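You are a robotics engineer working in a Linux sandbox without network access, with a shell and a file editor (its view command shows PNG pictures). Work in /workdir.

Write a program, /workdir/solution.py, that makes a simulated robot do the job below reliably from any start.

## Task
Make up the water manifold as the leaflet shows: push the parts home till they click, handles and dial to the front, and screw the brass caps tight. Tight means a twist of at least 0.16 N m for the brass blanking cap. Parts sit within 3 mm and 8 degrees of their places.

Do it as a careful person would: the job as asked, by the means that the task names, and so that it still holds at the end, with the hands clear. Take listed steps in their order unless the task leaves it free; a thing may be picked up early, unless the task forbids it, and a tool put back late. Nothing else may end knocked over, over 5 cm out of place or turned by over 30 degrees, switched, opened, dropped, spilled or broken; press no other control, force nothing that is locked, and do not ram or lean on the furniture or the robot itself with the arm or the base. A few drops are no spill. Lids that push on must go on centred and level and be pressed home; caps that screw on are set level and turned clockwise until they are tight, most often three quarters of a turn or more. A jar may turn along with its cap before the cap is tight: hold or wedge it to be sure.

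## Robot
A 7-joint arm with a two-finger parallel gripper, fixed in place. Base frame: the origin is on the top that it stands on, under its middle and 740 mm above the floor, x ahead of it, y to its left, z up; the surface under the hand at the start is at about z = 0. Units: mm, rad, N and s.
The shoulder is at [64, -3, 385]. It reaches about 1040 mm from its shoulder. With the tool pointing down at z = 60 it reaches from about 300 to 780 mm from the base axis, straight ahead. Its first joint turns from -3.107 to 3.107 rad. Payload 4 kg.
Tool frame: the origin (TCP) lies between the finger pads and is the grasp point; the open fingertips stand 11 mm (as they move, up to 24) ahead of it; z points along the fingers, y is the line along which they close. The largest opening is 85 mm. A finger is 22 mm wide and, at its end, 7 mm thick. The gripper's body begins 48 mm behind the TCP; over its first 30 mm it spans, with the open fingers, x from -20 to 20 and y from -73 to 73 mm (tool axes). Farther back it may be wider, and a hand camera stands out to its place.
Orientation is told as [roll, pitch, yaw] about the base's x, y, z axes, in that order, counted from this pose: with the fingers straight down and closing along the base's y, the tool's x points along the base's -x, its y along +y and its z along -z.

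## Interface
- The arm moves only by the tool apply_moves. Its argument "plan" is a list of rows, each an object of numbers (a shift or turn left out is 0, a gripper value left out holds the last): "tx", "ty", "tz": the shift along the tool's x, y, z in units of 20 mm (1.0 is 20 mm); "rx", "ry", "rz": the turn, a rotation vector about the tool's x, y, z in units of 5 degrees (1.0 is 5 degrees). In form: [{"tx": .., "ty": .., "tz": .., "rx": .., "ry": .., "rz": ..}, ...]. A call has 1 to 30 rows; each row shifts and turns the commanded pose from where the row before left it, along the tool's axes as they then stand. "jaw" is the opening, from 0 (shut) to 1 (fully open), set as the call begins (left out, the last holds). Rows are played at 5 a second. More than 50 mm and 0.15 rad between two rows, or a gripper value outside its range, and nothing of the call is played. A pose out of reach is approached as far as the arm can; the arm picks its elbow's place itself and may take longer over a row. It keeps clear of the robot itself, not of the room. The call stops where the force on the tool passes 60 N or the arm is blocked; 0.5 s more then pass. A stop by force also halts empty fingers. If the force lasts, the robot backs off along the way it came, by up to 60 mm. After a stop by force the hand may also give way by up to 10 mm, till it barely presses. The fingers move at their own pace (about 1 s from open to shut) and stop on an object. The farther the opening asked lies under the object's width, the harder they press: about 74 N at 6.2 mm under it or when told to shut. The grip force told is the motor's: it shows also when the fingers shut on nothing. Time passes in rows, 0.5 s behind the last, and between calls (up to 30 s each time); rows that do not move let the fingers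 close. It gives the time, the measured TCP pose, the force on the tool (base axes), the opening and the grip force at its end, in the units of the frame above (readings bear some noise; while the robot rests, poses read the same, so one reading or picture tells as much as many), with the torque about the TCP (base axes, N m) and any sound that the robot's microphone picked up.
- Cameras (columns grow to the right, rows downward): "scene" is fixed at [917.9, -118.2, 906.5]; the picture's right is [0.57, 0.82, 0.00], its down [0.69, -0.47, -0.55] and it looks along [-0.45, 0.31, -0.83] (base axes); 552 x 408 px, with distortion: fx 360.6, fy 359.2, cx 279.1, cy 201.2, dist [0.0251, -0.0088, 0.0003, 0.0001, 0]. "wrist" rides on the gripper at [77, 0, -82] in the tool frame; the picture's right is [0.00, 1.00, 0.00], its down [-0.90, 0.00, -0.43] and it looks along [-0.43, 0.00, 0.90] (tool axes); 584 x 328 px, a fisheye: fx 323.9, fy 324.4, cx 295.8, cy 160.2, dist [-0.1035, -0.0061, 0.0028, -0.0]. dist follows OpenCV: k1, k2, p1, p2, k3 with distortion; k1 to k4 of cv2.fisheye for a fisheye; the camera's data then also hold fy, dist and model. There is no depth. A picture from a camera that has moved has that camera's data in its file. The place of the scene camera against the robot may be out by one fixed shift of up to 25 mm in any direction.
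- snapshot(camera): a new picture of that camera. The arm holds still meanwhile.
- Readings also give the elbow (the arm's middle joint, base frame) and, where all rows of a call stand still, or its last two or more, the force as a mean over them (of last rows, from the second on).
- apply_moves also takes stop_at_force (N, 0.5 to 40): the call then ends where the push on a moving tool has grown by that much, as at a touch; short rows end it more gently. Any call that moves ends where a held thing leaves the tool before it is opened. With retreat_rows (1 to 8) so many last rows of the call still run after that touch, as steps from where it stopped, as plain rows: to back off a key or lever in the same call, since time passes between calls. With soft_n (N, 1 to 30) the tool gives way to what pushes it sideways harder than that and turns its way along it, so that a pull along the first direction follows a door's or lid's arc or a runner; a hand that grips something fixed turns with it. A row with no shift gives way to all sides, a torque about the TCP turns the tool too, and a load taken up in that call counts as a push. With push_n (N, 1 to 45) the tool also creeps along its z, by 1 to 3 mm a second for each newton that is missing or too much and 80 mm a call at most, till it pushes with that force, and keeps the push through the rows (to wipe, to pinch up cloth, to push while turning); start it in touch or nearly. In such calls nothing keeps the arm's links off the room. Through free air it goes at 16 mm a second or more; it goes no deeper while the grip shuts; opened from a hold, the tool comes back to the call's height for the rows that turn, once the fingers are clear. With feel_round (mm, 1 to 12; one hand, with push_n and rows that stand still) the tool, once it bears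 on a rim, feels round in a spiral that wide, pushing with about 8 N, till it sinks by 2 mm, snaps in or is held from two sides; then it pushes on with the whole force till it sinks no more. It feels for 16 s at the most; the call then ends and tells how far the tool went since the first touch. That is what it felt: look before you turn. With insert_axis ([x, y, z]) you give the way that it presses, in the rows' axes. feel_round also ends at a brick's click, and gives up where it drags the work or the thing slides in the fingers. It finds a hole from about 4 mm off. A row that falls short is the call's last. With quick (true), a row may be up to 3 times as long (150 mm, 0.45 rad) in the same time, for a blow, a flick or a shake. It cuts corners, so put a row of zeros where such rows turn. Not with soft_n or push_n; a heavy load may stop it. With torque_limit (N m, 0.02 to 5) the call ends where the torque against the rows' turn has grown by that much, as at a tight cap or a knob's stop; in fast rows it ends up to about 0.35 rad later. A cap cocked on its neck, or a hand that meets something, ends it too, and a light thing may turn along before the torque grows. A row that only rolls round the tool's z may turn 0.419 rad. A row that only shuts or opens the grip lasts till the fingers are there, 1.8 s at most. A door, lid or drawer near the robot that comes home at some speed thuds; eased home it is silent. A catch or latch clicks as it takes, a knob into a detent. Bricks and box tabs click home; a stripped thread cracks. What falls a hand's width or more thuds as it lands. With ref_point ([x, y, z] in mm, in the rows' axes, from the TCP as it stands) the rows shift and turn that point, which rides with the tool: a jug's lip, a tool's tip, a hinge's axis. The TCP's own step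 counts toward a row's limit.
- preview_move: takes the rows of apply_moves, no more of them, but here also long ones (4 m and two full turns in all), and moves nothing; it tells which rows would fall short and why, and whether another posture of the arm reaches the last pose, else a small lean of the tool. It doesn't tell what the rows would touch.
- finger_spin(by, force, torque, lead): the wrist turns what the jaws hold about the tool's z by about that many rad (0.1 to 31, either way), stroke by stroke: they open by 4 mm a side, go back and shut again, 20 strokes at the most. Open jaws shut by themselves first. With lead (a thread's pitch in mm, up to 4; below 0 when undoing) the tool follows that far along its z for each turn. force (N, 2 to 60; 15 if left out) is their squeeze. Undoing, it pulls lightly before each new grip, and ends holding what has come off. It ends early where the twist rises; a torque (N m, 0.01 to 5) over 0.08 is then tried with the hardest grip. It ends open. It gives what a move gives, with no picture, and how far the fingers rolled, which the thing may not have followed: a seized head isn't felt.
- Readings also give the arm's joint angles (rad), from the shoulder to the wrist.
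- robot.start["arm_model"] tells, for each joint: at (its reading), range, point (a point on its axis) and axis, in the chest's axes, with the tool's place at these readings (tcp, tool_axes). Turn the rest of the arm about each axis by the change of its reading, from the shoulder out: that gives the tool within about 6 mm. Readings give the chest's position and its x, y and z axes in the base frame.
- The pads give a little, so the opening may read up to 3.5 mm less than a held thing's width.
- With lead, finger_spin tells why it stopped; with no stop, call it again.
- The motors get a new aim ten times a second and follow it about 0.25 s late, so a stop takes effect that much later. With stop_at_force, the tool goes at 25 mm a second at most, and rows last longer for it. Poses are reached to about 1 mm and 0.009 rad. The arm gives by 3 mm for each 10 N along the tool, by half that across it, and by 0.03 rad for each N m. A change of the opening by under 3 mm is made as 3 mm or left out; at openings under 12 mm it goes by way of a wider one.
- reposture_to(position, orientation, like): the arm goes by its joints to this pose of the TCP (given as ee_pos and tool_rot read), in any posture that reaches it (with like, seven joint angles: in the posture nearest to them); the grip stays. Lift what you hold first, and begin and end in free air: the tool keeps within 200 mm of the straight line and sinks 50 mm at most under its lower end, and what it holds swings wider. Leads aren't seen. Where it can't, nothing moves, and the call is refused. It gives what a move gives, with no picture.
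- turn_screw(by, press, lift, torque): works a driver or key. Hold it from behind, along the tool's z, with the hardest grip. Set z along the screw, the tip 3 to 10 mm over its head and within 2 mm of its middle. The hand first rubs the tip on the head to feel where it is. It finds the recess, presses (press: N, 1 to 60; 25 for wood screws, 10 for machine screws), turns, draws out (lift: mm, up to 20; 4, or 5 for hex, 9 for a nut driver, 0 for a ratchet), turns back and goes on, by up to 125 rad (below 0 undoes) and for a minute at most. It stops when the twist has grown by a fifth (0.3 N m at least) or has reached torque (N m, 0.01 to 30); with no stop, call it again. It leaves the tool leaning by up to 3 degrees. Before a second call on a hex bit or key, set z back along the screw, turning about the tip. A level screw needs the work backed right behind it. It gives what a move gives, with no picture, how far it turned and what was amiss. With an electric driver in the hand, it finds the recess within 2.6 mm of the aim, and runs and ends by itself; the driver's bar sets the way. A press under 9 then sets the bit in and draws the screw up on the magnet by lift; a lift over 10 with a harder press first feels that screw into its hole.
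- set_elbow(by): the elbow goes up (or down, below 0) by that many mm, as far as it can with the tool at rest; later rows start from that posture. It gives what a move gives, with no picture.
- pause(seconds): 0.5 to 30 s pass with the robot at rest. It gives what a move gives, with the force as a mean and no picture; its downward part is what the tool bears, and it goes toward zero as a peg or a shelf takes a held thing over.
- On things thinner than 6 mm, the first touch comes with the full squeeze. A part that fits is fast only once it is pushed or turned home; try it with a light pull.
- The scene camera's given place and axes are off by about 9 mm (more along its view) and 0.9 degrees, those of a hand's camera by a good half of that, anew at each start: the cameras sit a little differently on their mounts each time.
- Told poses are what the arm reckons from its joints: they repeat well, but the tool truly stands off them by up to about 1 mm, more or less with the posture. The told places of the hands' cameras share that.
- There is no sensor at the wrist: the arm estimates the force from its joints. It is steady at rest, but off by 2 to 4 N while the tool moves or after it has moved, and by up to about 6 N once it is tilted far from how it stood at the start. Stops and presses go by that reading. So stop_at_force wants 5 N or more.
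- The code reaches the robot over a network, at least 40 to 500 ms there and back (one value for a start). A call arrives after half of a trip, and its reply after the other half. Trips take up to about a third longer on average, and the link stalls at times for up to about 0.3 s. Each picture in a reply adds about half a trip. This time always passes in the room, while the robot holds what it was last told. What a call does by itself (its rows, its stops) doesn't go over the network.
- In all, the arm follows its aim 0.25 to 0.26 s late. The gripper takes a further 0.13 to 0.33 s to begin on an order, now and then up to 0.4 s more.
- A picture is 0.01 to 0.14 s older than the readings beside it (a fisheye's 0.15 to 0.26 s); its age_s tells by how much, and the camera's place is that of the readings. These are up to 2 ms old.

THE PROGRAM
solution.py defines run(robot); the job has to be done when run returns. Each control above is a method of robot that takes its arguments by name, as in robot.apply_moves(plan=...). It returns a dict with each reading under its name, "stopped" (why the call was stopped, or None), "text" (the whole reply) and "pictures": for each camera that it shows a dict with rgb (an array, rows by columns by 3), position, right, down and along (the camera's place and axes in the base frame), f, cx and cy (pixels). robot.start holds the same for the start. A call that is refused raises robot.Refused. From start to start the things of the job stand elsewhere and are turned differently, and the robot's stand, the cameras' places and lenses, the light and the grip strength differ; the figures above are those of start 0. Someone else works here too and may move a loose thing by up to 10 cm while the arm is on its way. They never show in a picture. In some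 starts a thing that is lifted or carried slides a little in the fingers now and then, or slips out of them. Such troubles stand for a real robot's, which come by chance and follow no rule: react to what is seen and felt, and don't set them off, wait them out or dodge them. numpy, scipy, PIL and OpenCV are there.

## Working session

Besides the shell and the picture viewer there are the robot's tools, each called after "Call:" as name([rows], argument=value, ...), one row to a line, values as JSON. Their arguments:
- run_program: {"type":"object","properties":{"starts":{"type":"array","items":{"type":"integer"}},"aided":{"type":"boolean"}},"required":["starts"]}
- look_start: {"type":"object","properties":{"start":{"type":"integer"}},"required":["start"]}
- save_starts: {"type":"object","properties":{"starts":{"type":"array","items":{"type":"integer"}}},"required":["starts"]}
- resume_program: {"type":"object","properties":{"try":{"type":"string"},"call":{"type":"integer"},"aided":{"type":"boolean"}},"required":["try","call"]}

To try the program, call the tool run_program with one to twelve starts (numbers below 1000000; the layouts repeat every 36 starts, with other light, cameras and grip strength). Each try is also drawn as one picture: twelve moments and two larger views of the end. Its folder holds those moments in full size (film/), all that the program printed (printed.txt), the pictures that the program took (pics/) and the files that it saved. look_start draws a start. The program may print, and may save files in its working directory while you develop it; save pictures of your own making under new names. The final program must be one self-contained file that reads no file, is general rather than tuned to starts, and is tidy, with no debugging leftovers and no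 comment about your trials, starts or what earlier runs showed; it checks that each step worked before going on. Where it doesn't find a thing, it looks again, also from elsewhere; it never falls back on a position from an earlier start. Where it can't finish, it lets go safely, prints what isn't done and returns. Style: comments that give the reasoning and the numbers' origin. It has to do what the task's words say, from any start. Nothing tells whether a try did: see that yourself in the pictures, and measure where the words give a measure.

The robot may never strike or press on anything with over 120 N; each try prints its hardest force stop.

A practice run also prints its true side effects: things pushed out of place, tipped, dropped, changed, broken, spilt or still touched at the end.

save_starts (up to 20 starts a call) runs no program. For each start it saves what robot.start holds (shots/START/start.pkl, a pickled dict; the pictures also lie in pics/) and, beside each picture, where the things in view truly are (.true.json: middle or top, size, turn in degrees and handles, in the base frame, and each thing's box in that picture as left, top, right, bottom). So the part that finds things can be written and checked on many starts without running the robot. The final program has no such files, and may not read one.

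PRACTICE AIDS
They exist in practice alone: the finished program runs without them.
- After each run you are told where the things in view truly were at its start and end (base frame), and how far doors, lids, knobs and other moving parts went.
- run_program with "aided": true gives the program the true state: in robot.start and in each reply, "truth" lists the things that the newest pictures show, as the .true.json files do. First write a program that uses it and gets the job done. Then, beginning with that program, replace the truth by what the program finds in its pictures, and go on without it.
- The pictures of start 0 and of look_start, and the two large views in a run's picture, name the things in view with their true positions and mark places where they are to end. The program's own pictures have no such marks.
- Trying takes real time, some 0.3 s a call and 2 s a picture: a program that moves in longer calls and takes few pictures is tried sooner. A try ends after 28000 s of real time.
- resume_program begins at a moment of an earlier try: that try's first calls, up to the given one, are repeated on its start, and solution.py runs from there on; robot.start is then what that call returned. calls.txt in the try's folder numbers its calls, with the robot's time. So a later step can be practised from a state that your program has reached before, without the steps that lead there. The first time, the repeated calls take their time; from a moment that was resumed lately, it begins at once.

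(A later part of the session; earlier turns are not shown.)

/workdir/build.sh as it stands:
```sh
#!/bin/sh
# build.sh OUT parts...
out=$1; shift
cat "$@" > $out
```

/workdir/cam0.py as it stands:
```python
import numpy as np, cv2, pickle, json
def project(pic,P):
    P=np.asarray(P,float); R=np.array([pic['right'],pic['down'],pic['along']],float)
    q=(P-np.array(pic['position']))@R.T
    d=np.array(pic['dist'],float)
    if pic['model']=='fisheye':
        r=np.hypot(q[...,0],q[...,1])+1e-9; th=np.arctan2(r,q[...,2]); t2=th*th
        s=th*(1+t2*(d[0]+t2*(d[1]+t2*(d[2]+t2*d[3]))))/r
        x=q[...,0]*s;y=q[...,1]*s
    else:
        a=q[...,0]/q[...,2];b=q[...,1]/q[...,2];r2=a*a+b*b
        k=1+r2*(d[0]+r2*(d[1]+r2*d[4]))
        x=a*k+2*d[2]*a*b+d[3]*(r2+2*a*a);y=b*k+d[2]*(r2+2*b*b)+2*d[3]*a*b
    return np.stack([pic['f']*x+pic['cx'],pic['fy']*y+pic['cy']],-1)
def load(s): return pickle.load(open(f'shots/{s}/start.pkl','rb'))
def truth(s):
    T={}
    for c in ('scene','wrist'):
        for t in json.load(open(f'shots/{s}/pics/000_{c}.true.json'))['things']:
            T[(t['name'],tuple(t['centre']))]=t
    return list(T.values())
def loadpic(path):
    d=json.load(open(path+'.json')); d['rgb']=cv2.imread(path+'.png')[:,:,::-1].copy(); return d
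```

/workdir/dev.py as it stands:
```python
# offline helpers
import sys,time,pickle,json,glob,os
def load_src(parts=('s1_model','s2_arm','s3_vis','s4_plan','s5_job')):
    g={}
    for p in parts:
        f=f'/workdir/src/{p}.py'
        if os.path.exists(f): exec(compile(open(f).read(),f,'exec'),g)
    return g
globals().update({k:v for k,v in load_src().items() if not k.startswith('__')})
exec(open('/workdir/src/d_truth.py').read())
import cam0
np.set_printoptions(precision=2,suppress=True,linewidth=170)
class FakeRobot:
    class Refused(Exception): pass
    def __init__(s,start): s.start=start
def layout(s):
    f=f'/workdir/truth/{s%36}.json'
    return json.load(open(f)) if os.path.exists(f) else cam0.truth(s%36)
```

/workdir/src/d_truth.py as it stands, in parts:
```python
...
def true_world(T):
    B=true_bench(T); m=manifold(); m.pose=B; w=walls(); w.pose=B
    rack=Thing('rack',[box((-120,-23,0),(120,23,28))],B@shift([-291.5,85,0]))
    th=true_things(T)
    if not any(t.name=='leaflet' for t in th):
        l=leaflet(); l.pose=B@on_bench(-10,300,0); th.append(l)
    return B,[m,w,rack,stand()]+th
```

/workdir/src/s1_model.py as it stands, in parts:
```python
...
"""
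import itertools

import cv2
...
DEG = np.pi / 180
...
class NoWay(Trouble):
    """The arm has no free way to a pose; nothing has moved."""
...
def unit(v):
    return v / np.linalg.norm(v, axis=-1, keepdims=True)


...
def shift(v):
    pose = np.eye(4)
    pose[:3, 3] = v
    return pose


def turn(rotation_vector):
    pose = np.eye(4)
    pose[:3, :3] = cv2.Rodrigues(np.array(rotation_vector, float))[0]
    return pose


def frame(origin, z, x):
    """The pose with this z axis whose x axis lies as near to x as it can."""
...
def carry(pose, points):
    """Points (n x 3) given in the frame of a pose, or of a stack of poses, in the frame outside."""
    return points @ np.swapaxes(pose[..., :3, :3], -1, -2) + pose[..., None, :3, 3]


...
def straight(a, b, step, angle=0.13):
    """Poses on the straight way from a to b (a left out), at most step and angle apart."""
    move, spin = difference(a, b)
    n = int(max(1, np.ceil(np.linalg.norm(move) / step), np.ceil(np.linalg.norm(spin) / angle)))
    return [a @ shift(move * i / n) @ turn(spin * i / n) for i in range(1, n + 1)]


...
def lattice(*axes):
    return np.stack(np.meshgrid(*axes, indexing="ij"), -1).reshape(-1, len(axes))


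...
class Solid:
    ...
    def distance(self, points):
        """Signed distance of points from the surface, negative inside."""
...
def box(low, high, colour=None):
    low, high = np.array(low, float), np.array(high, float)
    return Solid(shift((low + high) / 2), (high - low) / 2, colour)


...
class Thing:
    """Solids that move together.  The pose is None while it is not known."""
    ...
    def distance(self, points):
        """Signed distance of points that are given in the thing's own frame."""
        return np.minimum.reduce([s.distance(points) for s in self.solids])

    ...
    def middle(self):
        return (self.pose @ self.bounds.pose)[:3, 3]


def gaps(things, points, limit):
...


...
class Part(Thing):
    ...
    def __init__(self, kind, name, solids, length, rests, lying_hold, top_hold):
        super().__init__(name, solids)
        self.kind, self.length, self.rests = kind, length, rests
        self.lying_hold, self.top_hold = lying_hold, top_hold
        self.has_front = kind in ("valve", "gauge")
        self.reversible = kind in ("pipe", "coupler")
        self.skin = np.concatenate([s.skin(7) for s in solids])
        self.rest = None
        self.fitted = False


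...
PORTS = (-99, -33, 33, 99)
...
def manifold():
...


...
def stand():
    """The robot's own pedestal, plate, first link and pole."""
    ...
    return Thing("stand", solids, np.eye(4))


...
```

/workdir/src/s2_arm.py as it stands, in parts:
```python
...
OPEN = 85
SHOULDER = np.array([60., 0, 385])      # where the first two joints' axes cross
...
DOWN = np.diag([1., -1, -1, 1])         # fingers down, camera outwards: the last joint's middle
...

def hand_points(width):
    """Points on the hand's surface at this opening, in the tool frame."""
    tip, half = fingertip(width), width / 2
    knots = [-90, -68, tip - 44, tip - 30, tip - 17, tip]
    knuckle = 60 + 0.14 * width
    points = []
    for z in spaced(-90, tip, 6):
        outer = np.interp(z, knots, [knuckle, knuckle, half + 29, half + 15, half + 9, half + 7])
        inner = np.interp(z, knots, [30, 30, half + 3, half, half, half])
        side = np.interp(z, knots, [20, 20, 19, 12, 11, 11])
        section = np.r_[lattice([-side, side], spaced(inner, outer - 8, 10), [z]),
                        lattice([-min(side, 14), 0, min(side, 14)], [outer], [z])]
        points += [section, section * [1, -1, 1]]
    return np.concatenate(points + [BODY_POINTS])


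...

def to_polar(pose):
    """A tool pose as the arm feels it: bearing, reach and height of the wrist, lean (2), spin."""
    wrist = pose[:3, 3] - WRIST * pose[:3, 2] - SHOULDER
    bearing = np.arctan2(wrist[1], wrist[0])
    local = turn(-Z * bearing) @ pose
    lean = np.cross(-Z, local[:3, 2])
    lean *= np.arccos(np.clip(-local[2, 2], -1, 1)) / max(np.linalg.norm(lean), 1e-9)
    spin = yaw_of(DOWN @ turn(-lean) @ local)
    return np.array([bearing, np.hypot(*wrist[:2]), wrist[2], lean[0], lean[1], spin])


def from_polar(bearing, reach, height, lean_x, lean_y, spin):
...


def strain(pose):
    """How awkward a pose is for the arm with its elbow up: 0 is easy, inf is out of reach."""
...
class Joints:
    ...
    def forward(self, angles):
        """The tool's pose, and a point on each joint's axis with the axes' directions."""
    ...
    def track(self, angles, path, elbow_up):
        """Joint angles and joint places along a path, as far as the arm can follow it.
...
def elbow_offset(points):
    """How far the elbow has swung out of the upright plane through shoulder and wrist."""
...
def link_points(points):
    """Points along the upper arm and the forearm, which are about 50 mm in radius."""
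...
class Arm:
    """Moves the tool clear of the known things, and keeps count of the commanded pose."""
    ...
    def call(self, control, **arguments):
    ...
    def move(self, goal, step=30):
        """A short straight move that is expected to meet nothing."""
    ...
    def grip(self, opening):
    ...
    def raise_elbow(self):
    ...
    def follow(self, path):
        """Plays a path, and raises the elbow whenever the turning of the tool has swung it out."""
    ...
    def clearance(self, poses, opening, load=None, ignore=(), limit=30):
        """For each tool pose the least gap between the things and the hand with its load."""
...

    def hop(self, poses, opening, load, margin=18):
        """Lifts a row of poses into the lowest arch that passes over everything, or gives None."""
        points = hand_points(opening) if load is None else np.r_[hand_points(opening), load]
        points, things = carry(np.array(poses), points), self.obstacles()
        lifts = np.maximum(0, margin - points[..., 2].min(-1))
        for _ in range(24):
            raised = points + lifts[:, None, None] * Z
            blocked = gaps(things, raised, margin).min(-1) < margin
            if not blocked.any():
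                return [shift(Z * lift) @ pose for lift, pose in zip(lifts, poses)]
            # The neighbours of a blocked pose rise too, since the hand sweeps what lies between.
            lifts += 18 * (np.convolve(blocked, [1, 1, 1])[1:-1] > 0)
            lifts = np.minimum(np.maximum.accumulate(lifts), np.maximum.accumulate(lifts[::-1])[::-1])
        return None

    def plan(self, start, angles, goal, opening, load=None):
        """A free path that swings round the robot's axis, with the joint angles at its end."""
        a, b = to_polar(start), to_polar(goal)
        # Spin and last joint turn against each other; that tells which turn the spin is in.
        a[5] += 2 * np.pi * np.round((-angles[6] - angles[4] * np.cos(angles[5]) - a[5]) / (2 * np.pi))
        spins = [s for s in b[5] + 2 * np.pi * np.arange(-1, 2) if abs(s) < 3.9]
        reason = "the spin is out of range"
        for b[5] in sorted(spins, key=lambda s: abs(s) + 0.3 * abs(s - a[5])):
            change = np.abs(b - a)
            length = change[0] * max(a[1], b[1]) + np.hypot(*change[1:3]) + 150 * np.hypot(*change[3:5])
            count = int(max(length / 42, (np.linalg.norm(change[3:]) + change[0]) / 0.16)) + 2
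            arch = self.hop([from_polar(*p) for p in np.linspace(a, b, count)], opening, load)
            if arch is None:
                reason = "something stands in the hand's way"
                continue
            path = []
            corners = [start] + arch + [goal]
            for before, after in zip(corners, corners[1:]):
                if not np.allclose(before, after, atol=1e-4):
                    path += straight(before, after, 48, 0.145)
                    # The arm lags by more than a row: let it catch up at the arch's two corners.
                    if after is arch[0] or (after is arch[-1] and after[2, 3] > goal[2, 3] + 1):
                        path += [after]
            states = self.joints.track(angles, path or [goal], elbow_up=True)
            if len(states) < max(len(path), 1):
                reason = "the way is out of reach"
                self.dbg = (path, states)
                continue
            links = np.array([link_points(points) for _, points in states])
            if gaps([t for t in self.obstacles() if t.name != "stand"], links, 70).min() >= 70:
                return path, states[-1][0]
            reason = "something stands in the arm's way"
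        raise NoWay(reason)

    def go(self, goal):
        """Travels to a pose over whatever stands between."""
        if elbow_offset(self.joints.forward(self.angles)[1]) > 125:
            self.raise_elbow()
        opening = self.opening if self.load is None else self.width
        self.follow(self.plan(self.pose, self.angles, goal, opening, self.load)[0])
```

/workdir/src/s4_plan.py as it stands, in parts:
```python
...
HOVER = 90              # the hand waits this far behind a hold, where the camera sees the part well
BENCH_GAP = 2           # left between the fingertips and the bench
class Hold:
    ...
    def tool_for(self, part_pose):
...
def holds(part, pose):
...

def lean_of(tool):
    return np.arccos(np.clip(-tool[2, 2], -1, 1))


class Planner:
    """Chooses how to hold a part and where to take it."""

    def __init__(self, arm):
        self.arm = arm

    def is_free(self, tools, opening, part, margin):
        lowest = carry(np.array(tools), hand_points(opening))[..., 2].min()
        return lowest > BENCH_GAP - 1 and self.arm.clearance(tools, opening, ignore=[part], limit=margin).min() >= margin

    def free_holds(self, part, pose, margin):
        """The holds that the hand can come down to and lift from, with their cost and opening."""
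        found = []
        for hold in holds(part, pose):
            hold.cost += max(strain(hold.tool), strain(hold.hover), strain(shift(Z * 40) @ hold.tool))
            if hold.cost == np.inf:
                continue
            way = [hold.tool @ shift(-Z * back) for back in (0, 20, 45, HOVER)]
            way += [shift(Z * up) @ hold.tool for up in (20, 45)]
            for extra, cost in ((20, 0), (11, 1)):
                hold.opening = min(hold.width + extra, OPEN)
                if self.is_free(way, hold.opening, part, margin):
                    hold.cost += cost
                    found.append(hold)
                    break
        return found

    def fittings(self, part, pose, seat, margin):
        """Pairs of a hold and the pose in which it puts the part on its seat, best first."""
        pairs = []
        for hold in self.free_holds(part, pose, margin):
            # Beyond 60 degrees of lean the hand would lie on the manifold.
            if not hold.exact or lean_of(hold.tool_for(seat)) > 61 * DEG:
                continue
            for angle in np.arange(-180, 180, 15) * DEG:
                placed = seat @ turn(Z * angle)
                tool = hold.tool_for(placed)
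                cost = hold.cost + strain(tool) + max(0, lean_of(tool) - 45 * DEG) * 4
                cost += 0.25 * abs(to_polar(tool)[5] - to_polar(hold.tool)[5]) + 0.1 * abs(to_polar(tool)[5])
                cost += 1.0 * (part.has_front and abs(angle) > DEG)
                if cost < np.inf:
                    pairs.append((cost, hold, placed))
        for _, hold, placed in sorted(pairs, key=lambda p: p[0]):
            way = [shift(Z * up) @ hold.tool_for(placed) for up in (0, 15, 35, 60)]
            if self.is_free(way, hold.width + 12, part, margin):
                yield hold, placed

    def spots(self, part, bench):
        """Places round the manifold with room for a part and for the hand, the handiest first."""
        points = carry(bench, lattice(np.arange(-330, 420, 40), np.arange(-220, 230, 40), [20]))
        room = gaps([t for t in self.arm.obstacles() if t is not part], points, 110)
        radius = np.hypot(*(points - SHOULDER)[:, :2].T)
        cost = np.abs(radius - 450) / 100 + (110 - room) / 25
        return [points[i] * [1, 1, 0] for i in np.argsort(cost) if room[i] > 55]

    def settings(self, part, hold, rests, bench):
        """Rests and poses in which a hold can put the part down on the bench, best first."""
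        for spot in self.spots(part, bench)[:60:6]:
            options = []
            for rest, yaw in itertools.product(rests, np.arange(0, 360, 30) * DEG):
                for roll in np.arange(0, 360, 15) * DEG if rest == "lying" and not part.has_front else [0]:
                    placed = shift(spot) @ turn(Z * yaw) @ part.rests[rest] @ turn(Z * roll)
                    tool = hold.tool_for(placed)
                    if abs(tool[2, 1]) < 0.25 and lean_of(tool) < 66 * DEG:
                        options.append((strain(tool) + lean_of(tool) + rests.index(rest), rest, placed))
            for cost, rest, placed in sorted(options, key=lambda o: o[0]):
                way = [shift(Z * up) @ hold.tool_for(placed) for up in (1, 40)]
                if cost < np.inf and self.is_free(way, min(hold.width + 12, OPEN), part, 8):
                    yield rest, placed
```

View /workdir/start0/pics/000_wrist.png

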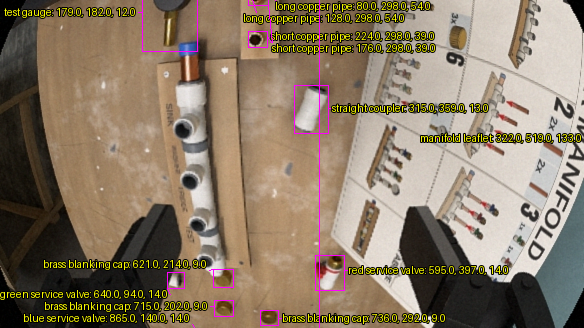

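```bash
cd /workdir && cat > src/s3_vis.py <<'EOF'


# ---------------------------------------------------------------------------- pictures

def told_pose(picture):
    """The camera's pose as the robot tells it: x to the right, y down, z along the view."""
    return frame(picture["position"], picture["along"], np.array(picture["right"], float))


def sight_free(points, eye, things, skip=1.5):
    """Which points can be seen from the eye.  Each ray steps on by its distance from the things."""
    rays, length = unit(eye - points), np.linalg.norm(eye - points, axis=-1)
    gone, free = np.full(len(points), float(skip)), np.ones(len(points), bool)
    for _ in range(40):
        active = np.flatnonzero(free & (gone < length))
        if not len(active):
            break
        gap = gaps(things, points[active] + gone[active, None] * rays[active], 60)
        free[active] = gap > -0.2
        gone[active] += np.maximum(gap, 1.2)
    return free


class View:
    """A picture of the wrist camera.  The camera's mount is shared, so a calibration reaches all views."""

    def __init__(self, picture, camera, hand):
        self.camera, self.told = camera, told_pose(picture)
        self.rgb = np.asarray(picture["rgb"])
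        self.focus = np.array([picture["f"], picture["fy"]])
        self.centre = np.array([picture["cx"], picture["cy"]])
        self.bend = np.array(picture["dist"], float)
        rows, columns = np.indices(self.rgb.shape[:2])
        # The lens's image circle ends 0.88 focal lengths from the middle.
        self.usable = (np.hypot(columns - self.centre[0], rows - self.centre[1]) < 0.86 * self.focus[0]).astype(np.uint8)
        self.usable[[0, -1]] = 0
        for finger in hand:
            self.blot(self.usable, finger, 14)

    @property
    def pose(self):
        return self.told @ self.camera.mount

    @property
    def eye(self):
        return self.pose[:3, 3]

    def project(self, points):
        """Pixels of points, by OpenCV's fisheye model."""
        pose = self.pose
        local = (points - pose[:3, 3]) @ pose[:3, :3]
        off_axis = np.hypot(local[..., 0], local[..., 1]) + 1e-9
        angle = np.minimum(np.arctan2(off_axis, local[..., 2]), 1.35)
        radius = angle * np.polyval(np.r_[self.bend[::-1], 1], angle ** 2)
        return local[..., :2] * (radius / off_axis)[..., None] * self.focus + self.centre

    def blot(self, mask, points, margin):
        """Clears the pixels that a convex body covers."""
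        hull = cv2.convexHull(self.project(points).round().astype(np.int32))
        cv2.fillConvexPoly(mask, hull, 0)
        cv2.polylines(mask, [hull], True, 0, 2 * margin + 1)

    def sample(self, image, points):
        """The image's values where the points show, and 0 outside of the picture."""
        pixels = self.project(points).astype(np.float32)
        flat = np.resize(pixels, (-(-pixels.size // 8192), 4096, 2))
        values = cv2.remap(image, flat, None, cv2.INTER_LINEAR)
        return values.reshape(-1, *image.shape[2:])[:pixels.size // 2].reshape(pixels.shape[:-1] + image.shape[2:])


class Camera:
    """The wrist camera.  mount is its true pose relative to the told one."""

    def __init__(self, arm):
        self.arm = arm
        self.mount = np.eye(4)
        self.in_tool = np.linalg.inv(arm.measured) @ told_pose(arm.reading["pictures"]["wrist"])

    def view(self, picture, width):
        points = hand_points(width)
        tool = told_pose(picture) @ np.linalg.inv(self.in_tool)
        fingers = [carry(tool, points[(points[:, 2] > -60) & (side * points[:, 1] > 0)]) for side in (1, -1)]
        return View(picture, self, fingers)

    def shoot(self):
        # A picture is up to 0.26 s old, so the arm has to have stood still for that long.
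        self.arm.call("pause", seconds=0.5)
        return self.view(self.arm.robot.snapshot(camera="wrist")["pictures"]["wrist"], self.arm.width)

    def viewpoints(self, target, distance, sight, spin):
        """Tool poses that aim the camera at the target, the nearest to the wished sight and spin first."""
        to_tool, options = np.linalg.inv(self.in_tool), []
        around = frame(target, sight, X + 0.01 * Y)
        for off, side in [(0, 0)] + list(itertools.product((15, 30, 45), range(0, 360, 45))):
            for roll in range(0, 360, 20):
                pose = around @ turn(Z * side * DEG) @ turn(X * off * DEG) @ turn(Z * (roll - side) * DEG)
                tool = pose @ shift(-Z * distance) @ to_tool
                cost = strain(tool) + 3 * off * DEG + 2 * max(0, lean_of(tool) - 30 * DEG)
                if cost < np.inf:
                    options.append((cost + 0.8 * abs(to_polar(tool)[5] - spin), tool))
        for _, tool in sorted(options, key=lambda o: o[0]):
            eye = (tool @ self.in_tool)[:3, 3]
            if (self.arm.clearance([tool], OPEN)[0] >= 20 and carry(tool, hand_points(OPEN))[:, 2].min() > 20
                    and sight_free(target[None], eye, self.arm.obstacles(), skip=45)[0]):
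                yield tool

    def look(self, target, distance, sight=-Z, spin=None):
        """Takes a picture of the target from about this distance."""
        if spin is None:
            spin = np.clip(to_polar(self.arm.pose)[5], -1.5, 1.5)
        for tool in itertools.islice(self.viewpoints(np.array(target, float), distance, sight, spin), 0, 36, 3):
            try:
                self.arm.go(tool, OPEN)
            except NoWay:
                continue
            return self.shoot()
        raise NoWay("no place from which to look")
EOF
python3 - <<'EOF'
s=open('src/s2_arm.py').read()
s=s.replace('''def to_polar(pose):''','''def lean_of(tool):
    return np.arccos(np.clip(-tool[2, 2], -1, 1))


def to_polar(pose):''')
s=s.replace('''    def go(self, goal):
        """Travels to a pose over whatever stands between."""
        if elbow_offset(self.joints.forward(self.angles)[1]) > 125:
            self.raise_elbow()
        opening = self.opening if self.load is None else self.width
        self.follow(self.plan(self.pose, self.angles, goal, opening, self.load)[0])''','''    def go(self, goal, opening=None):
        """Travels to a pose over whatever stands between.  An empty hand takes the opening on the way."""
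        if elbow_offset(self.joints.forward(self.angles)[1]) > 125:
            self.raise_elbow()
        width = self.width if opening is None else max(opening, self.width)
        path, _ = self.plan(self.pose, self.angles, goal, width, self.load)
        if opening is not None:
            self.grip(opening)
        self.follow(path)''')
open('src/s2_arm.py','w').write(s)
s=open('src/s4_plan.py').read()
s=s.replace('''def lean_of(tool):
    return np.arccos(np.clip(-tool[2, 2], -1, 1))


''','')
open('src/s4_plan.py','w').write(s)
EOF
cat > t12.py <<'EOF'
# first move: from the start to the overview, checked against the true world
from dev import *
for s in range(36):
    st=cam0.load(s); B,W=true_world(layout(s))
    unk=Thing('unseen',[box((-1500,-1500,0),(1500,1500,300))],np.eye(4))
    arm=Arm(FakeRobot(st),lambda:[stand(),unk]); cam=Camera(arm)
    goal=from_polar(0,330,440,0,-15*DEG,0)
    path,q=arm.plan(arm.pose,arm.angles,goal,85)
    P=carry(np.array(path),hand_points(85))
    g={t.name:round(float(t.gap(P,80).min())) for t in W if t.gap(P,80).min()<80}
    print(s,len(path),arm.pose[:3,3],q,g)
print(goal, goal@cam.in_tool, cam.in_tool)
EOF
python3 t12.py
```

```text
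0 42 [274.1 335.7 318. ] [ 0.05  0.04  0.05  1.47 -0.    1.37  0.01] {}
1 40 [541.1  48.6 339.4] [ 0.01  0.04  0.02  1.47 -0.    1.37  0.  ] {}
2 40 [421.5 182.3 365.4] [ 0.02  0.04  0.03  1.47 -0.    1.37  0.01] {}
3 43 [542.8  33.2 292.5] [ 0.01  0.04  0.02  1.47 -0.    1.37  0.01] {}
4 42 [225.7 400.4 322.9] [ 0.05  0.04  0.06  1.47 -0.    1.37  0.01] {'leaflet': 69}
5 42 [ 479.9 -255.   316.7] [-0.04  0.04 -0.04  1.47  0.    1.37  0.  ] {'leaflet': 71}
6 42 [ 527.4 -132.1  296.8] [-0.03  0.04 -0.03  1.47  0.    1.37  0.  ] {}
7 40 [451.6  83.6 353. ] [ 0.01  0.04  0.02  1.47 -0.    1.37  0.01] {}
8 40 [ 250.1 -385.8  342.3] [-0.06  0.04 -0.06  1.47  0.    1.37  0.  ] {}
9 40 [ 546.3 -134.   331.7] [-0.03  0.04 -0.03  1.47  0.    1.37  0.  ] {'walls': 70, 'leaflet': 66}
10 42 [ 428.2 -335.1  314.4] [-0.05  0.04 -0.04  1.47  0.    1.37  0.  ] {'walls': 67, 'leaflet': 57}
11 40 [519.6 -99.  337.5] [-0.02  0.04 -0.02  1.47  0.    1.37  0.  ] {}
12 40 [450.3  94.1 377.6] [ 0.02  0.04  0.02  1.47 -0.    1.37  0.01] {}
13 43 [541.7 -43.7 271.3] [-0.02  0.04 -0.02  1.47 -0.    1.37  0.  ] {}
14 42 [560.1  88.6 305.8] [ 0.02  0.04  0.02  1.47 -0.    1.37  0.01] {}
15 40 [204.9 397.6 334. ] [ 0.06  0.04  0.06  1.47 -0.    1.37  0.01] {}
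16 40 [525.6 137.3 329.3] [ 0.02  0.04  0.02  1.47 -0.    1.37  0.01] {}
17 40 [ 523.8 -143.9  338.6] [-0.03  0.04 -0.03  1.47  0.    1.37  0.  ] {}
18 40 [249.1 347.8 358. ] [ 0.05  0.04  0.06  1.47 -0.    1.37  0.01] {}
19 40 [511.3 185.2 336.7] [ 0.02  0.04  0.03  1.47 -0.    1.37  0.01] {'leaflet': 67}
20 42 [ 490.9 -233.3  323.1] [-0.04  0.04 -0.03  1.47  0.    1.37  0.  ] {}
21 40 [ 280.6 -365.3  361.5] [-0.06  0.04 -0.05  1.47  0.    1.37  0.  ] {}
22 40 [ 523.4 -142.7  352.9] [-0.03  0.04 -0.03  1.47  0.    1.37  0.  ] {}
23 43 [ 458.6 -253.9  291.8] [-0.04  0.04 -0.04  1.47  0.    1.37  0.  ] {}
24 40 [309.  340.9 365.8] [ 0.04  0.04  0.05  1.47 -0.    1.37  0.01] {}
25 42 [ 419.5 -243.1  318.1] [-0.04  0.04 -0.04  1.47  0.    1.37  0.  ] {}
26 28 [  60.9 -455.5  290.1] [-0.12  0.04 -0.12  1.47  0.01  1.37 -0.  ] {}
27 42 [523.3 156.1 326.5] [ 0.02  0.04  0.03  1.47 -0.    1.37  0.01] {'leaflet': 77}
28 44 [ 174.3 -425.6  306.6] [-0.06  0.04 -0.06  1.47  0.    1.37  0.  ] {}
29 43 [467.1 183.5 275.7] [ 0.02  0.04  0.03  1.47 -0.    1.37  0.01] {}
30 40 [483.8  52.4 337.3] [ 0.01  0.04  0.02  1.47 -0.    1.37  0.01] {}
31 40 [293.6 353.9 376.3] [ 0.05  0.04  0.05  1.47 -0.    1.37  0.01] {}
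32 42 [ 383.9 -261.5  314.5] [-0.04  0.04 -0.04  1.47  0.    1.37  0.  ] {}
33 30 [  55.4 -493.8  268.7] [-0.11  0.04 -0.12  1.47  0.01  1.37 -0.  ] {}
34 40 [ 210.5 -409.1  358.7] [-0.06  0.04 -0.06  1.47  0.    1.37  0.  ] {}
35 43 [519.8  67.  269.8] [ 0.01  0.04  0.02  1.47 -0.    1.37  0.01] {}
[[  0.97   0.     0.26 469.98]
 [  0.    -1.     0.     0.  ]
 [  0.26   0.    -0.97 526.53]
 [  0.     0.     0.     1.  ]] [[ -0.    -0.98  -0.18 522.99]
 [ -1.     0.    -0.     0.3 ]
 [  0.     0.18  -0.98 625.16]
 [  0.     0.     0.     1.  ]] [[ -0.    -0.9   -0.43  76.74]
 [  1.    -0.     0.    -0.3 ]
 [ -0.    -0.43   0.9  -81.55]
 [  0.     0.     0.     1.  ]]
```

```bash
cd /workdir && python3 - <<'EOF'
s=open('src/s1_model.py').read()
s=s.replace("import itertools\n","import functools\nimport itertools\n")
open('src/s1_model.py','w').write(s)
s=open('src/s2_arm.py').read()
s=s.replace('''def hand_points(width):
''','''@functools.lru_cache(maxsize=64)
def hand_points(width):
''')
open('src/s2_arm.py','w').write(s)
s=open('src/s3_vis.py').read()
s=s.replace("def look(self, target, distance, sight=-Z, spin=None):","def look(self, target, distance, sight=-Z, spin=None, opening=OPEN):").replace("self.arm.go(tool, OPEN)","self.arm.go(tool, opening)")
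open('src/s3_vis.py','w').write(s)
s=open('src/s4_plan.py').read()
i=s.index('class Planner')
s=s[:i]+'''class Planner:
    """Chooses how to hold a part and where to take it."""

    def __init__(self, arm):
        self.arm = arm

    def is_free(self, tools, opening, part, margin):
        lowest = carry(np.array(tools), hand_points(opening))[..., 2].min()
        return lowest > BENCH_GAP - 1 and self.arm.clearance(tools, opening, ignore=[part], limit=margin).min() >= margin

    def free_holds(self, part, candidates, margin):
        """The holds that the hand can come down to and lift from, with cost and opening, cheapest first."""
        found = []
        for hold in candidates:
            hold.cost += max(strain(hold.tool), strain(hold.hover), strain(shift(Z * 40) @ hold.tool))
            way = [hold.tool @ shift(-Z * back) for back in (0, 20, 45, HOVER)]
            way += [shift(Z * up) @ hold.tool for up in (20, 45)]
            for extra, cost in ((20, 0), (11, 1)):
                hold.opening = min(hold.width + extra, OPEN)
                if hold.cost < np.inf and self.is_free(way, hold.opening, part, margin):
                    hold.cost += cost
                    found.append(hold)
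                    break
        return sorted(found, key=lambda hold: hold.cost)

    def placings(self, part, hold, poses, margin):
        """Of (cost, pose) pairs those to which the hold can bring the part, with the arm's cost added."""
        options = []
        for cost, placed in poses:
            tool = hold.tool_for(placed)
            spin = to_polar(tool)[5]
            cost += strain(tool) + 4 * max(0, lean_of(tool) - 45 * DEG)
            options.append((cost + 0.25 * abs(spin - to_polar(hold.tool)[5]) + 0.3 * abs(spin), placed))
        for cost, placed in sorted(options, key=lambda option: option[0]):
            way = [shift(Z * up) @ hold.tool_for(placed) for up in (1, 15, 35, 60)]
            if cost < np.inf and self.is_free(way, min(hold.width + 12, OPEN), part, margin):
                yield cost, placed

    def rehearse(self, part, hold, places, start):
        """The first of the places that the arm can go through with, and its state there; or None."""
        arm = self.arm
        try:
            angles = arm.plan(*start, hold.hover, hold.opening)[1]
        except NoWay:
            return None
        way = straight(hold.hover, hold.tool, 30)
        states = arm.joints.track(angles, way, elbow_up=False)
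        if len(states) < len(way):
            return None
        load = carry(np.linalg.inv(hold.tool) @ hold.part_pose, part.skin)
        for placed in places:
            above = shift(Z * 35) @ hold.tool_for(placed)
            try:
                angles = arm.plan(hold.tool, states[-1][0], above, hold.width, load, ignore=[part])[1]
            except NoWay:
                continue
            if arm.joints.track(angles, [hold.tool_for(placed)], elbow_up=False):
                return placed, (above, angles)
        return None

    def fitting(self, part, pose, seat, start, margin):
        """A hold on the part at this pose, and the pose in which that puts it on its seat; or None."""
        # With more lean than this the hand would lie on the manifold.
        candidates = [h for h in holds(part, pose) if h.exact and lean_of(h.tool_for(seat)) < 71 * DEG]
        turns = [(1.0 * (part.has_front and angle != 0), seat @ turn(Z * angle * DEG)) for angle in range(0, 360, 15)]
        options = []
        for hold in self.free_holds(part, candidates, margin)[:24]:
            places = list(itertools.islice(self.placings(part, hold, turns, margin), 7))[::3]
            if places:
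                options.append((hold.cost + places[0][0], hold, [placed for _, placed in places]))
        for _, hold, places in sorted(options, key=lambda option: option[0])[:8]:
            result = self.rehearse(part, hold, places, start)
            if result:
                return hold, result[0]
        return None

    def spots(self, part, bench):
        """Places round the manifold with room for a part and for the hand, the handiest first."""
        points = carry(bench, lattice(np.arange(-440, 450, 40), np.arange(-240, 250, 40), [20]))
        room = gaps([t for t in self.arm.obstacles() if t is not part], points, 130)
        radius = np.hypot(*(points - SHOULDER)[:, :2].T)
        cost = np.abs(radius - 520) / 100 + (130 - room) / 30 + np.linalg.norm(points - part.middle, axis=1) / 500
        chosen = []
        for i in np.argsort(cost):
            if room[i] > 55 and all(np.linalg.norm(points[i] - other) > 100 for other in chosen):
                chosen.append(points[i])
        return [point * [1, 1, 0] for point in chosen[:6]]

    def resting(self, part, seat, bench, start, margin):
        """A hold and a place on the bench from which the part can then be fitted; or None."""
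        candidates = self.free_holds(part, holds(part, part.pose), margin)
        for spot, hold in itertools.product(self.spots(part, bench), candidates[:4] + candidates[4:40:6]):
            poses = []
            for rest, yaw, roll in itertools.product(part.rests, range(0, 360, 30), range(0, 360, 30)):
                placed = shift(spot) @ turn(Z * yaw * DEG) @ part.rests[rest] @ turn(Z * roll * DEG)
                tool = hold.tool_for(placed)
                rolls = rest == "lying" and not part.has_front
                if rest in part.handy and (roll == 0 or rolls) and abs(tool[2, 1]) < 0.25 and lean_of(tool) < 66 * DEG:
                    # The next hold is easiest with the part's upper end towards the robot.
                    poses.append((1 + placed[:3, 2] @ unit(spot - SHOULDER * [1, 1, 0]), placed))
            for _, placed in itertools.islice(self.placings(part, hold, poses, 8), 3):
                result = self.rehearse(part, hold, [placed], start)
                if result and self.fitting(part, placed, seat, result[1], 7):
                    return hold, placed
        return None
'''
open('src/s4_plan.py','w').write(s)
s=open('src/s2_arm.py').read()
s=s.replace('''    def hop(self, poses, opening, load, margin=18):
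        """Lifts a row of poses into the lowest arch that passes over everything, or gives None."""
        points = hand_points(opening) if load is None else np.r_[hand_points(opening), load]
        points, things = carry(np.array(poses), points), self.obstacles()
''','''    @staticmethod
    def hop(poses, points, things, margin=18):
        """Lifts a row of poses into the lowest arch on which the points pass over the things, or gives None."""
        points = carry(np.array(poses), points)
''')
s=s.replace('''    def plan(self, start, angles, goal, opening, load=None):
        """A free path that swings round the robot's axis, with the joint angles at its end."""
''','''    def plan(self, start, angles, goal, opening, load=None, ignore=()):
        """A free path that swings round the robot's axis, with the joint angles at its end."""
        points = hand_points(opening) if load is None else np.r_[hand_points(opening), load]
        things = [t for t in self.obstacles() if t not in ignore]
''')
s=s.replace("arch = self.hop([from_polar(*p) for p in np.linspace(a, b, count)], opening, load)","arch = self.hop([from_polar(*p) for p in np.linspace(a, b, count)], points, things)")
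s=s.replace('''            links = np.array([link_points(points) for _, points in states])
            if gaps([t for t in self.obstacles() if t.name != "stand"], links, 70).min() >= 70:''','''            links = np.array([link_points(places) for _, places in states])
            if gaps([t for t in things if t.name != "stand"], links, 70).min() >= 70:''')
open('src/s2_arm.py','w').write(s)
s=open('src/s1_model.py').read()
s=s.replace('''        self.reversible = kind in ("pipe", "coupler")
''','''        self.reversible = kind in ("pipe", "coupler")
        self.handy = ("lying", "rolled over", "standing") if kind == "cap" else ("lying", "rolled over")
''')
open('src/s1_model.py','w').write(s)
EOF
cat > t9.py <<'EOF'
from dev import *
V=len(sys.argv)>1
for s in ([int(a) for a in sys.argv[1:]] or range(36)):
    st=cam0.load(s); B,W=true_world(layout(s))
    arm=Arm(FakeRobot(st),lambda:W); pl=Planner(arm)
    def seat(i,z): return B@shift([PORTS[i],0,z])@turn(-Z*np.pi/2)
    steps=[('long pipe',0,49),('short pipe',1,49),('long pipe',2,49),('short pipe',3,49),('blue valve',0,119),('red valve',1,89),('green valve',2,119),('coupler',3,89),('cap',1,152),('cap',0,182),('cap',2,182),('gauge',3,119)]
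    out=[];t0=time.time()
    cur=from_polar(to_polar(B@DOWN)[0],400,200,0,0,0); start=(cur,arm.plan(arm.pose,arm.angles,cur,85)[1])
    for n,i,z in steps:
        c=[t for t in W if t.name==n and not getattr(t,'fitted',0)]
        if not c: out.append(n+':absent'); continue
        p=c[0]; t1=time.time()
        for kind,margin in (('fit',7),('rest',7),('fit',2.5),('rest',2.5)):
            r=pl.fitting(p,p.pose,seat(i,z),start,margin) if kind=='fit' else pl.resting(p,seat(i,z),B,start,margin)
            if r: break
        if not r: out.append('%s:FAIL(%d,r%.0f)'%(n.upper(),len(pl.free_holds(p,holds(p,p.pose),2.5)),np.hypot(*(p.middle-SHOULDER)[:2])))
        elif (kind,margin)!=('fit',7): out.append('%s:%s%.0f(%.0fs)'%(n[:5],kind,margin,time.time()-t1))
        p.pose=seat(i,z); p.fitted=True
    print(s,'%.0fs'%(time.time()-t0),' '.join(out),flush=True)
EOF
(python3 t9.py $(seq 0 2 35) > /tmp/a.txt &  python3 t9.py $(seq 1 2 35) > /tmp/b.txt; wait); cat /tmp/a.txt /tmp/b.txt | sort -n
```

```text
0 11s red v:rest7(1s) gauge:rest7(1s)
1 14s BLUE VALVE:FAIL(1,r159) green:rest7(1s) gauge:rest7(1s)
2 13s blue :rest7(1s) red v:rest7(1s) green:rest7(1s) gauge:rest7(2s)
3 12s gauge:rest7(2s)
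4 11s red v:rest7(1s) green:rest7(1s)
5 13s blue :rest7(1s) COUPLER:FAIL(0,r296) gauge:rest7(2s)
6 11s green:rest7(1s) gauge:rest7(2s)
7 13s blue :rest7(1s) red v:rest7(1s) coupl:rest7(2s) gauge:rest7(2s)
8 13s BLUE VALVE:FAIL(1,r528) green:rest7(1s) gauge:rest7(2s)
9 10s 
10 9s red valve:absent gauge:rest7(1s)
11 10s red v:rest7(1s) green:rest7(1s)
12 13s red v:fit2(1s) green:rest7(1s) coupl:rest2(3s) gauge:rest7(2s)
13 12s gauge:rest7(2s)
14 10s red v:rest7(1s)
15 12s blue :rest2(2s) red v:rest7(1s) GREEN VALVE:FAIL(0,r801) gauge:rest7(1s)
16 12s blue :rest7(1s) red v:rest7(1s) green:rest7(1s) coupl:fit2(1s) gauge:rest7(1s)
17 11s gauge:rest7(2s)
18 10s 
19 16s blue :rest7(1s) red v:rest7(1s) green:rest2(2s) coupl:rest2(3s) gauge:rest7(2s)
20 16s blue :rest7(2s) red v:rest7(1s) GAUGE:FAIL(0,r562)
21 13s blue :rest7(1s) red v:rest2(1s) gauge:rest7(2s)
22 16s blue :rest7(1s) red v:rest2(2s) green:rest7(1s) gauge:rest7(5s)
23 10s red v:rest7(1s)
24 9s 
25 11s BLUE VALVE:FAIL(0,r158)
26 10s 
27 16s SHORT PIPE:FAIL(144,r486) blue :rest7(1s) red v:rest7(2s)
28 13s blue :rest7(1s) red v:rest7(1s) coupl:rest7(2s) gauge:rest7(2s)
29 12s blue :rest7(1s) red v:rest7(1s) gauge:rest7(1s)
30 11s blue :rest7(1s) red v:rest7(1s) gauge:rest7(2s)
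31 14s blue :rest7(1s) red v:rest2(1s) green:rest2(2s) gauge:rest7(2s)
32 10s 
33 10s blue :rest7(1s) green:rest7(1s)
34 11s blue :rest7(1s) red v:rest7(0s) green:rest7(1s) gauge:rest7(2s)
35 14s blue :rest7(1s) red v:rest7(1s) green:rest2(2s) GAUGE:FAIL(0,r637)
```

```bash
cd /workdir && df -h . | tail -1 && cat > src/d_proxy.py <<'EOF'


import json, pickle, time
class Proxy:
    """dev only: logs calls, keeps truth and pictures"""
    def __init__(s, robot, verbose=False):
        s.r=robot; s.Refused=robot.Refused; s.start=robot.start; s.T={}; s.shots=[]; s.label=''; s.last=robot.start; s.verbose=verbose; s.n=0
        s.take(robot.start); s.now=[]
    def take(s, rep):
        tr=rep.get('truth')
        if not tr: return
        if isinstance(tr,dict): tr=tr.get('things',sum([v for v in tr.values() if isinstance(v,list)],[]))
        s.now=tr
        for t in tr: s.T.setdefault((t['name'],tuple(np.round(np.array(t['centre'])/1))),t)
    def __getattr__(s,name):
        f=getattr(s.r,name)
        def g(**k):
            rep=f(**k); s.n+=1
            s.take(rep)
            if name=='snapshot':
                p=dict(rep['pictures']['wrist']); p['png']=cv2.imencode('.png',np.asarray(p.pop('rgb'))[:,:,::-1])[1]
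                s.shots.append(dict(label=s.label,pic=p,width=s.last['gripper_width'],truth=list(s.now),n=s.n))
            elif 'ee_pos' in rep:
                s.last=rep
                if s.verbose or rep['stopped']:
                    o={a:b for a,b in k.items() if a!='plan'}
                    print('   #%d %.1f %s%s %s p=%s F=%s w=%.1f q=%s %s %s'%(s.n,rep['t'],name,len(k['plan']) if 'plan' in k else '',o or '',rep['ee_pos'],rep['ft_force'],rep['gripper_width'],np.round(rep['joint angles'],1).tolist(),rep.get('heard') or '',rep['stopped'] or ''))
            return rep
        return g
    def save(s):
        pickle.dump(dict(shots=s.shots,truth=list(s.T.values()),start={k:v for k,v in s.start.items() if k!='pictures'}),open('data.pkl','wb'))
EOF
cat > src/d_gather.py <<'EOF'


def run(robot):
    rb=Proxy(robot)
    try: gather(rb)
    finally: rb.save()
def gather(rb):
    W=[stand(),Thing('unseen',[box((-1500,-1500,0),(1500,1500,300))],np.eye(4))]
    arm=Arm(rb,lambda:W); cam=Camera(arm); pl=Planner(arm)
    def note(s): rb.label=s; print(s,'t=%.0f'%arm.reading['t'],np.round(arm.angles,1),flush=True)
    note('overview'); arm.go(from_polar(0,340,450,0,-10*DEG,0),0); views=[cam.shoot()]
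    T=lambda:list(rb.T.values())
    B,W2=true_world(T()); W[:]=W2
    for spin in (0,-1.9,1.9):
        note('calib'); 
        b=to_polar(B@DOWN)[0]
        sight=(from_polar(b,400,0,0,0,spin)@cam.in_tool)[:3,2]
        try: views.append(cam.look(carry(B,np.array([[0,0,72.]]))[0],235,sight,spin,0))
        except Trouble as e: print('TROUBLE',e)
        B,W2=true_world(T()); W[:]=W2
    cells=carry(B,lattice(np.arange(-560,571,30),np.arange(-300,341,30),[12]))
    fixed=lambda:[t for t in W if not isinstance(t,Part)]
    cells=cells[(gaps(fixed(),cells,20)>10)&(np.hypot(*(cells-SHOULDER)[:,:2].T)<920)]
    lf=[t for t in W if t.name=='leaflet'][0]; loc=carry(np.linalg.inv(lf.pose),cells)
    cells=cells[(np.abs(loc[:,0])>215)|(loc[:,1]<-100)]
    def unseen(cells,v):
        ray=cells-v.eye; d=np.linalg.norm(ray,axis=1)
        ok=(v.sample(cv2.erode(v.usable,np.ones((21,21),np.uint8),borderValue=0),cells)>0)&(d<640)&(-ray[:,2]/d>np.cos(50*DEG))
        return cells[~(ok&sight_free(cells,v.eye,fixed()))]
    for v in views: cells=unseen(cells,v)
    for k in range(6):
        if len(cells)<12: break
        near=np.linalg.norm(cells[:,None]-cells,axis=-1)<200
        i=np.argmax(near.sum(1)-np.linalg.norm(cells-arm.pose[:3,3],axis=1)/10)
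        target=cells[near[i]].mean(0)
        note('survey'); print('  left',len(cells),target.round())
        try: cells=unseen(cells,cam.look(target,480,opening=0))
        except Trouble as e: print('TROUBLE',e); cells=cells[~near[i]]
        B,W2=true_world(T()); W[:]=W2
    print('left',len(cells),'things',len(W))
    def seat(i,z): return B@shift([PORTS[i],0,z])@turn(-Z*np.pi/2)
    for n,i,z in [('short pipe',1,49),('blue valve',0,119),('red valve',1,89),('green valve',2,119),('coupler',3,89),('cap',1,152),('gauge',3,119)]:
        c=[t for t in W if t.name==n]
        if not c: print('ABSENT',n); continue
        p=c[0]; start=(arm.pose,arm.angles)
        r=pl.fitting(p,p.pose,seat(i,z),start,7) or pl.resting(p,seat(i,z),B,start,4)
        note('hover '+n)
        try:
            if r: arm.go(r[0].hover,r[0].opening); cam.shoot()
            else: print('NO HOLD'); cam.look(p.middle,220)
        except Trouble as e: print('TROUBLE',e)
    note('end'); arm.move(shift(Z*60)@arm.pose)
EOF
./build.sh solution.py src/s1_model.py src/s2_arm.py src/s3_vis.py src/s4_plan.py src/d_truth.py src/d_proxy.py src/d_gather.py; python3 -c "import solution"
```

```text
/dev/vda        252G  1.6G   80G   2% /
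bash: ./build.sh: Permission denied
```

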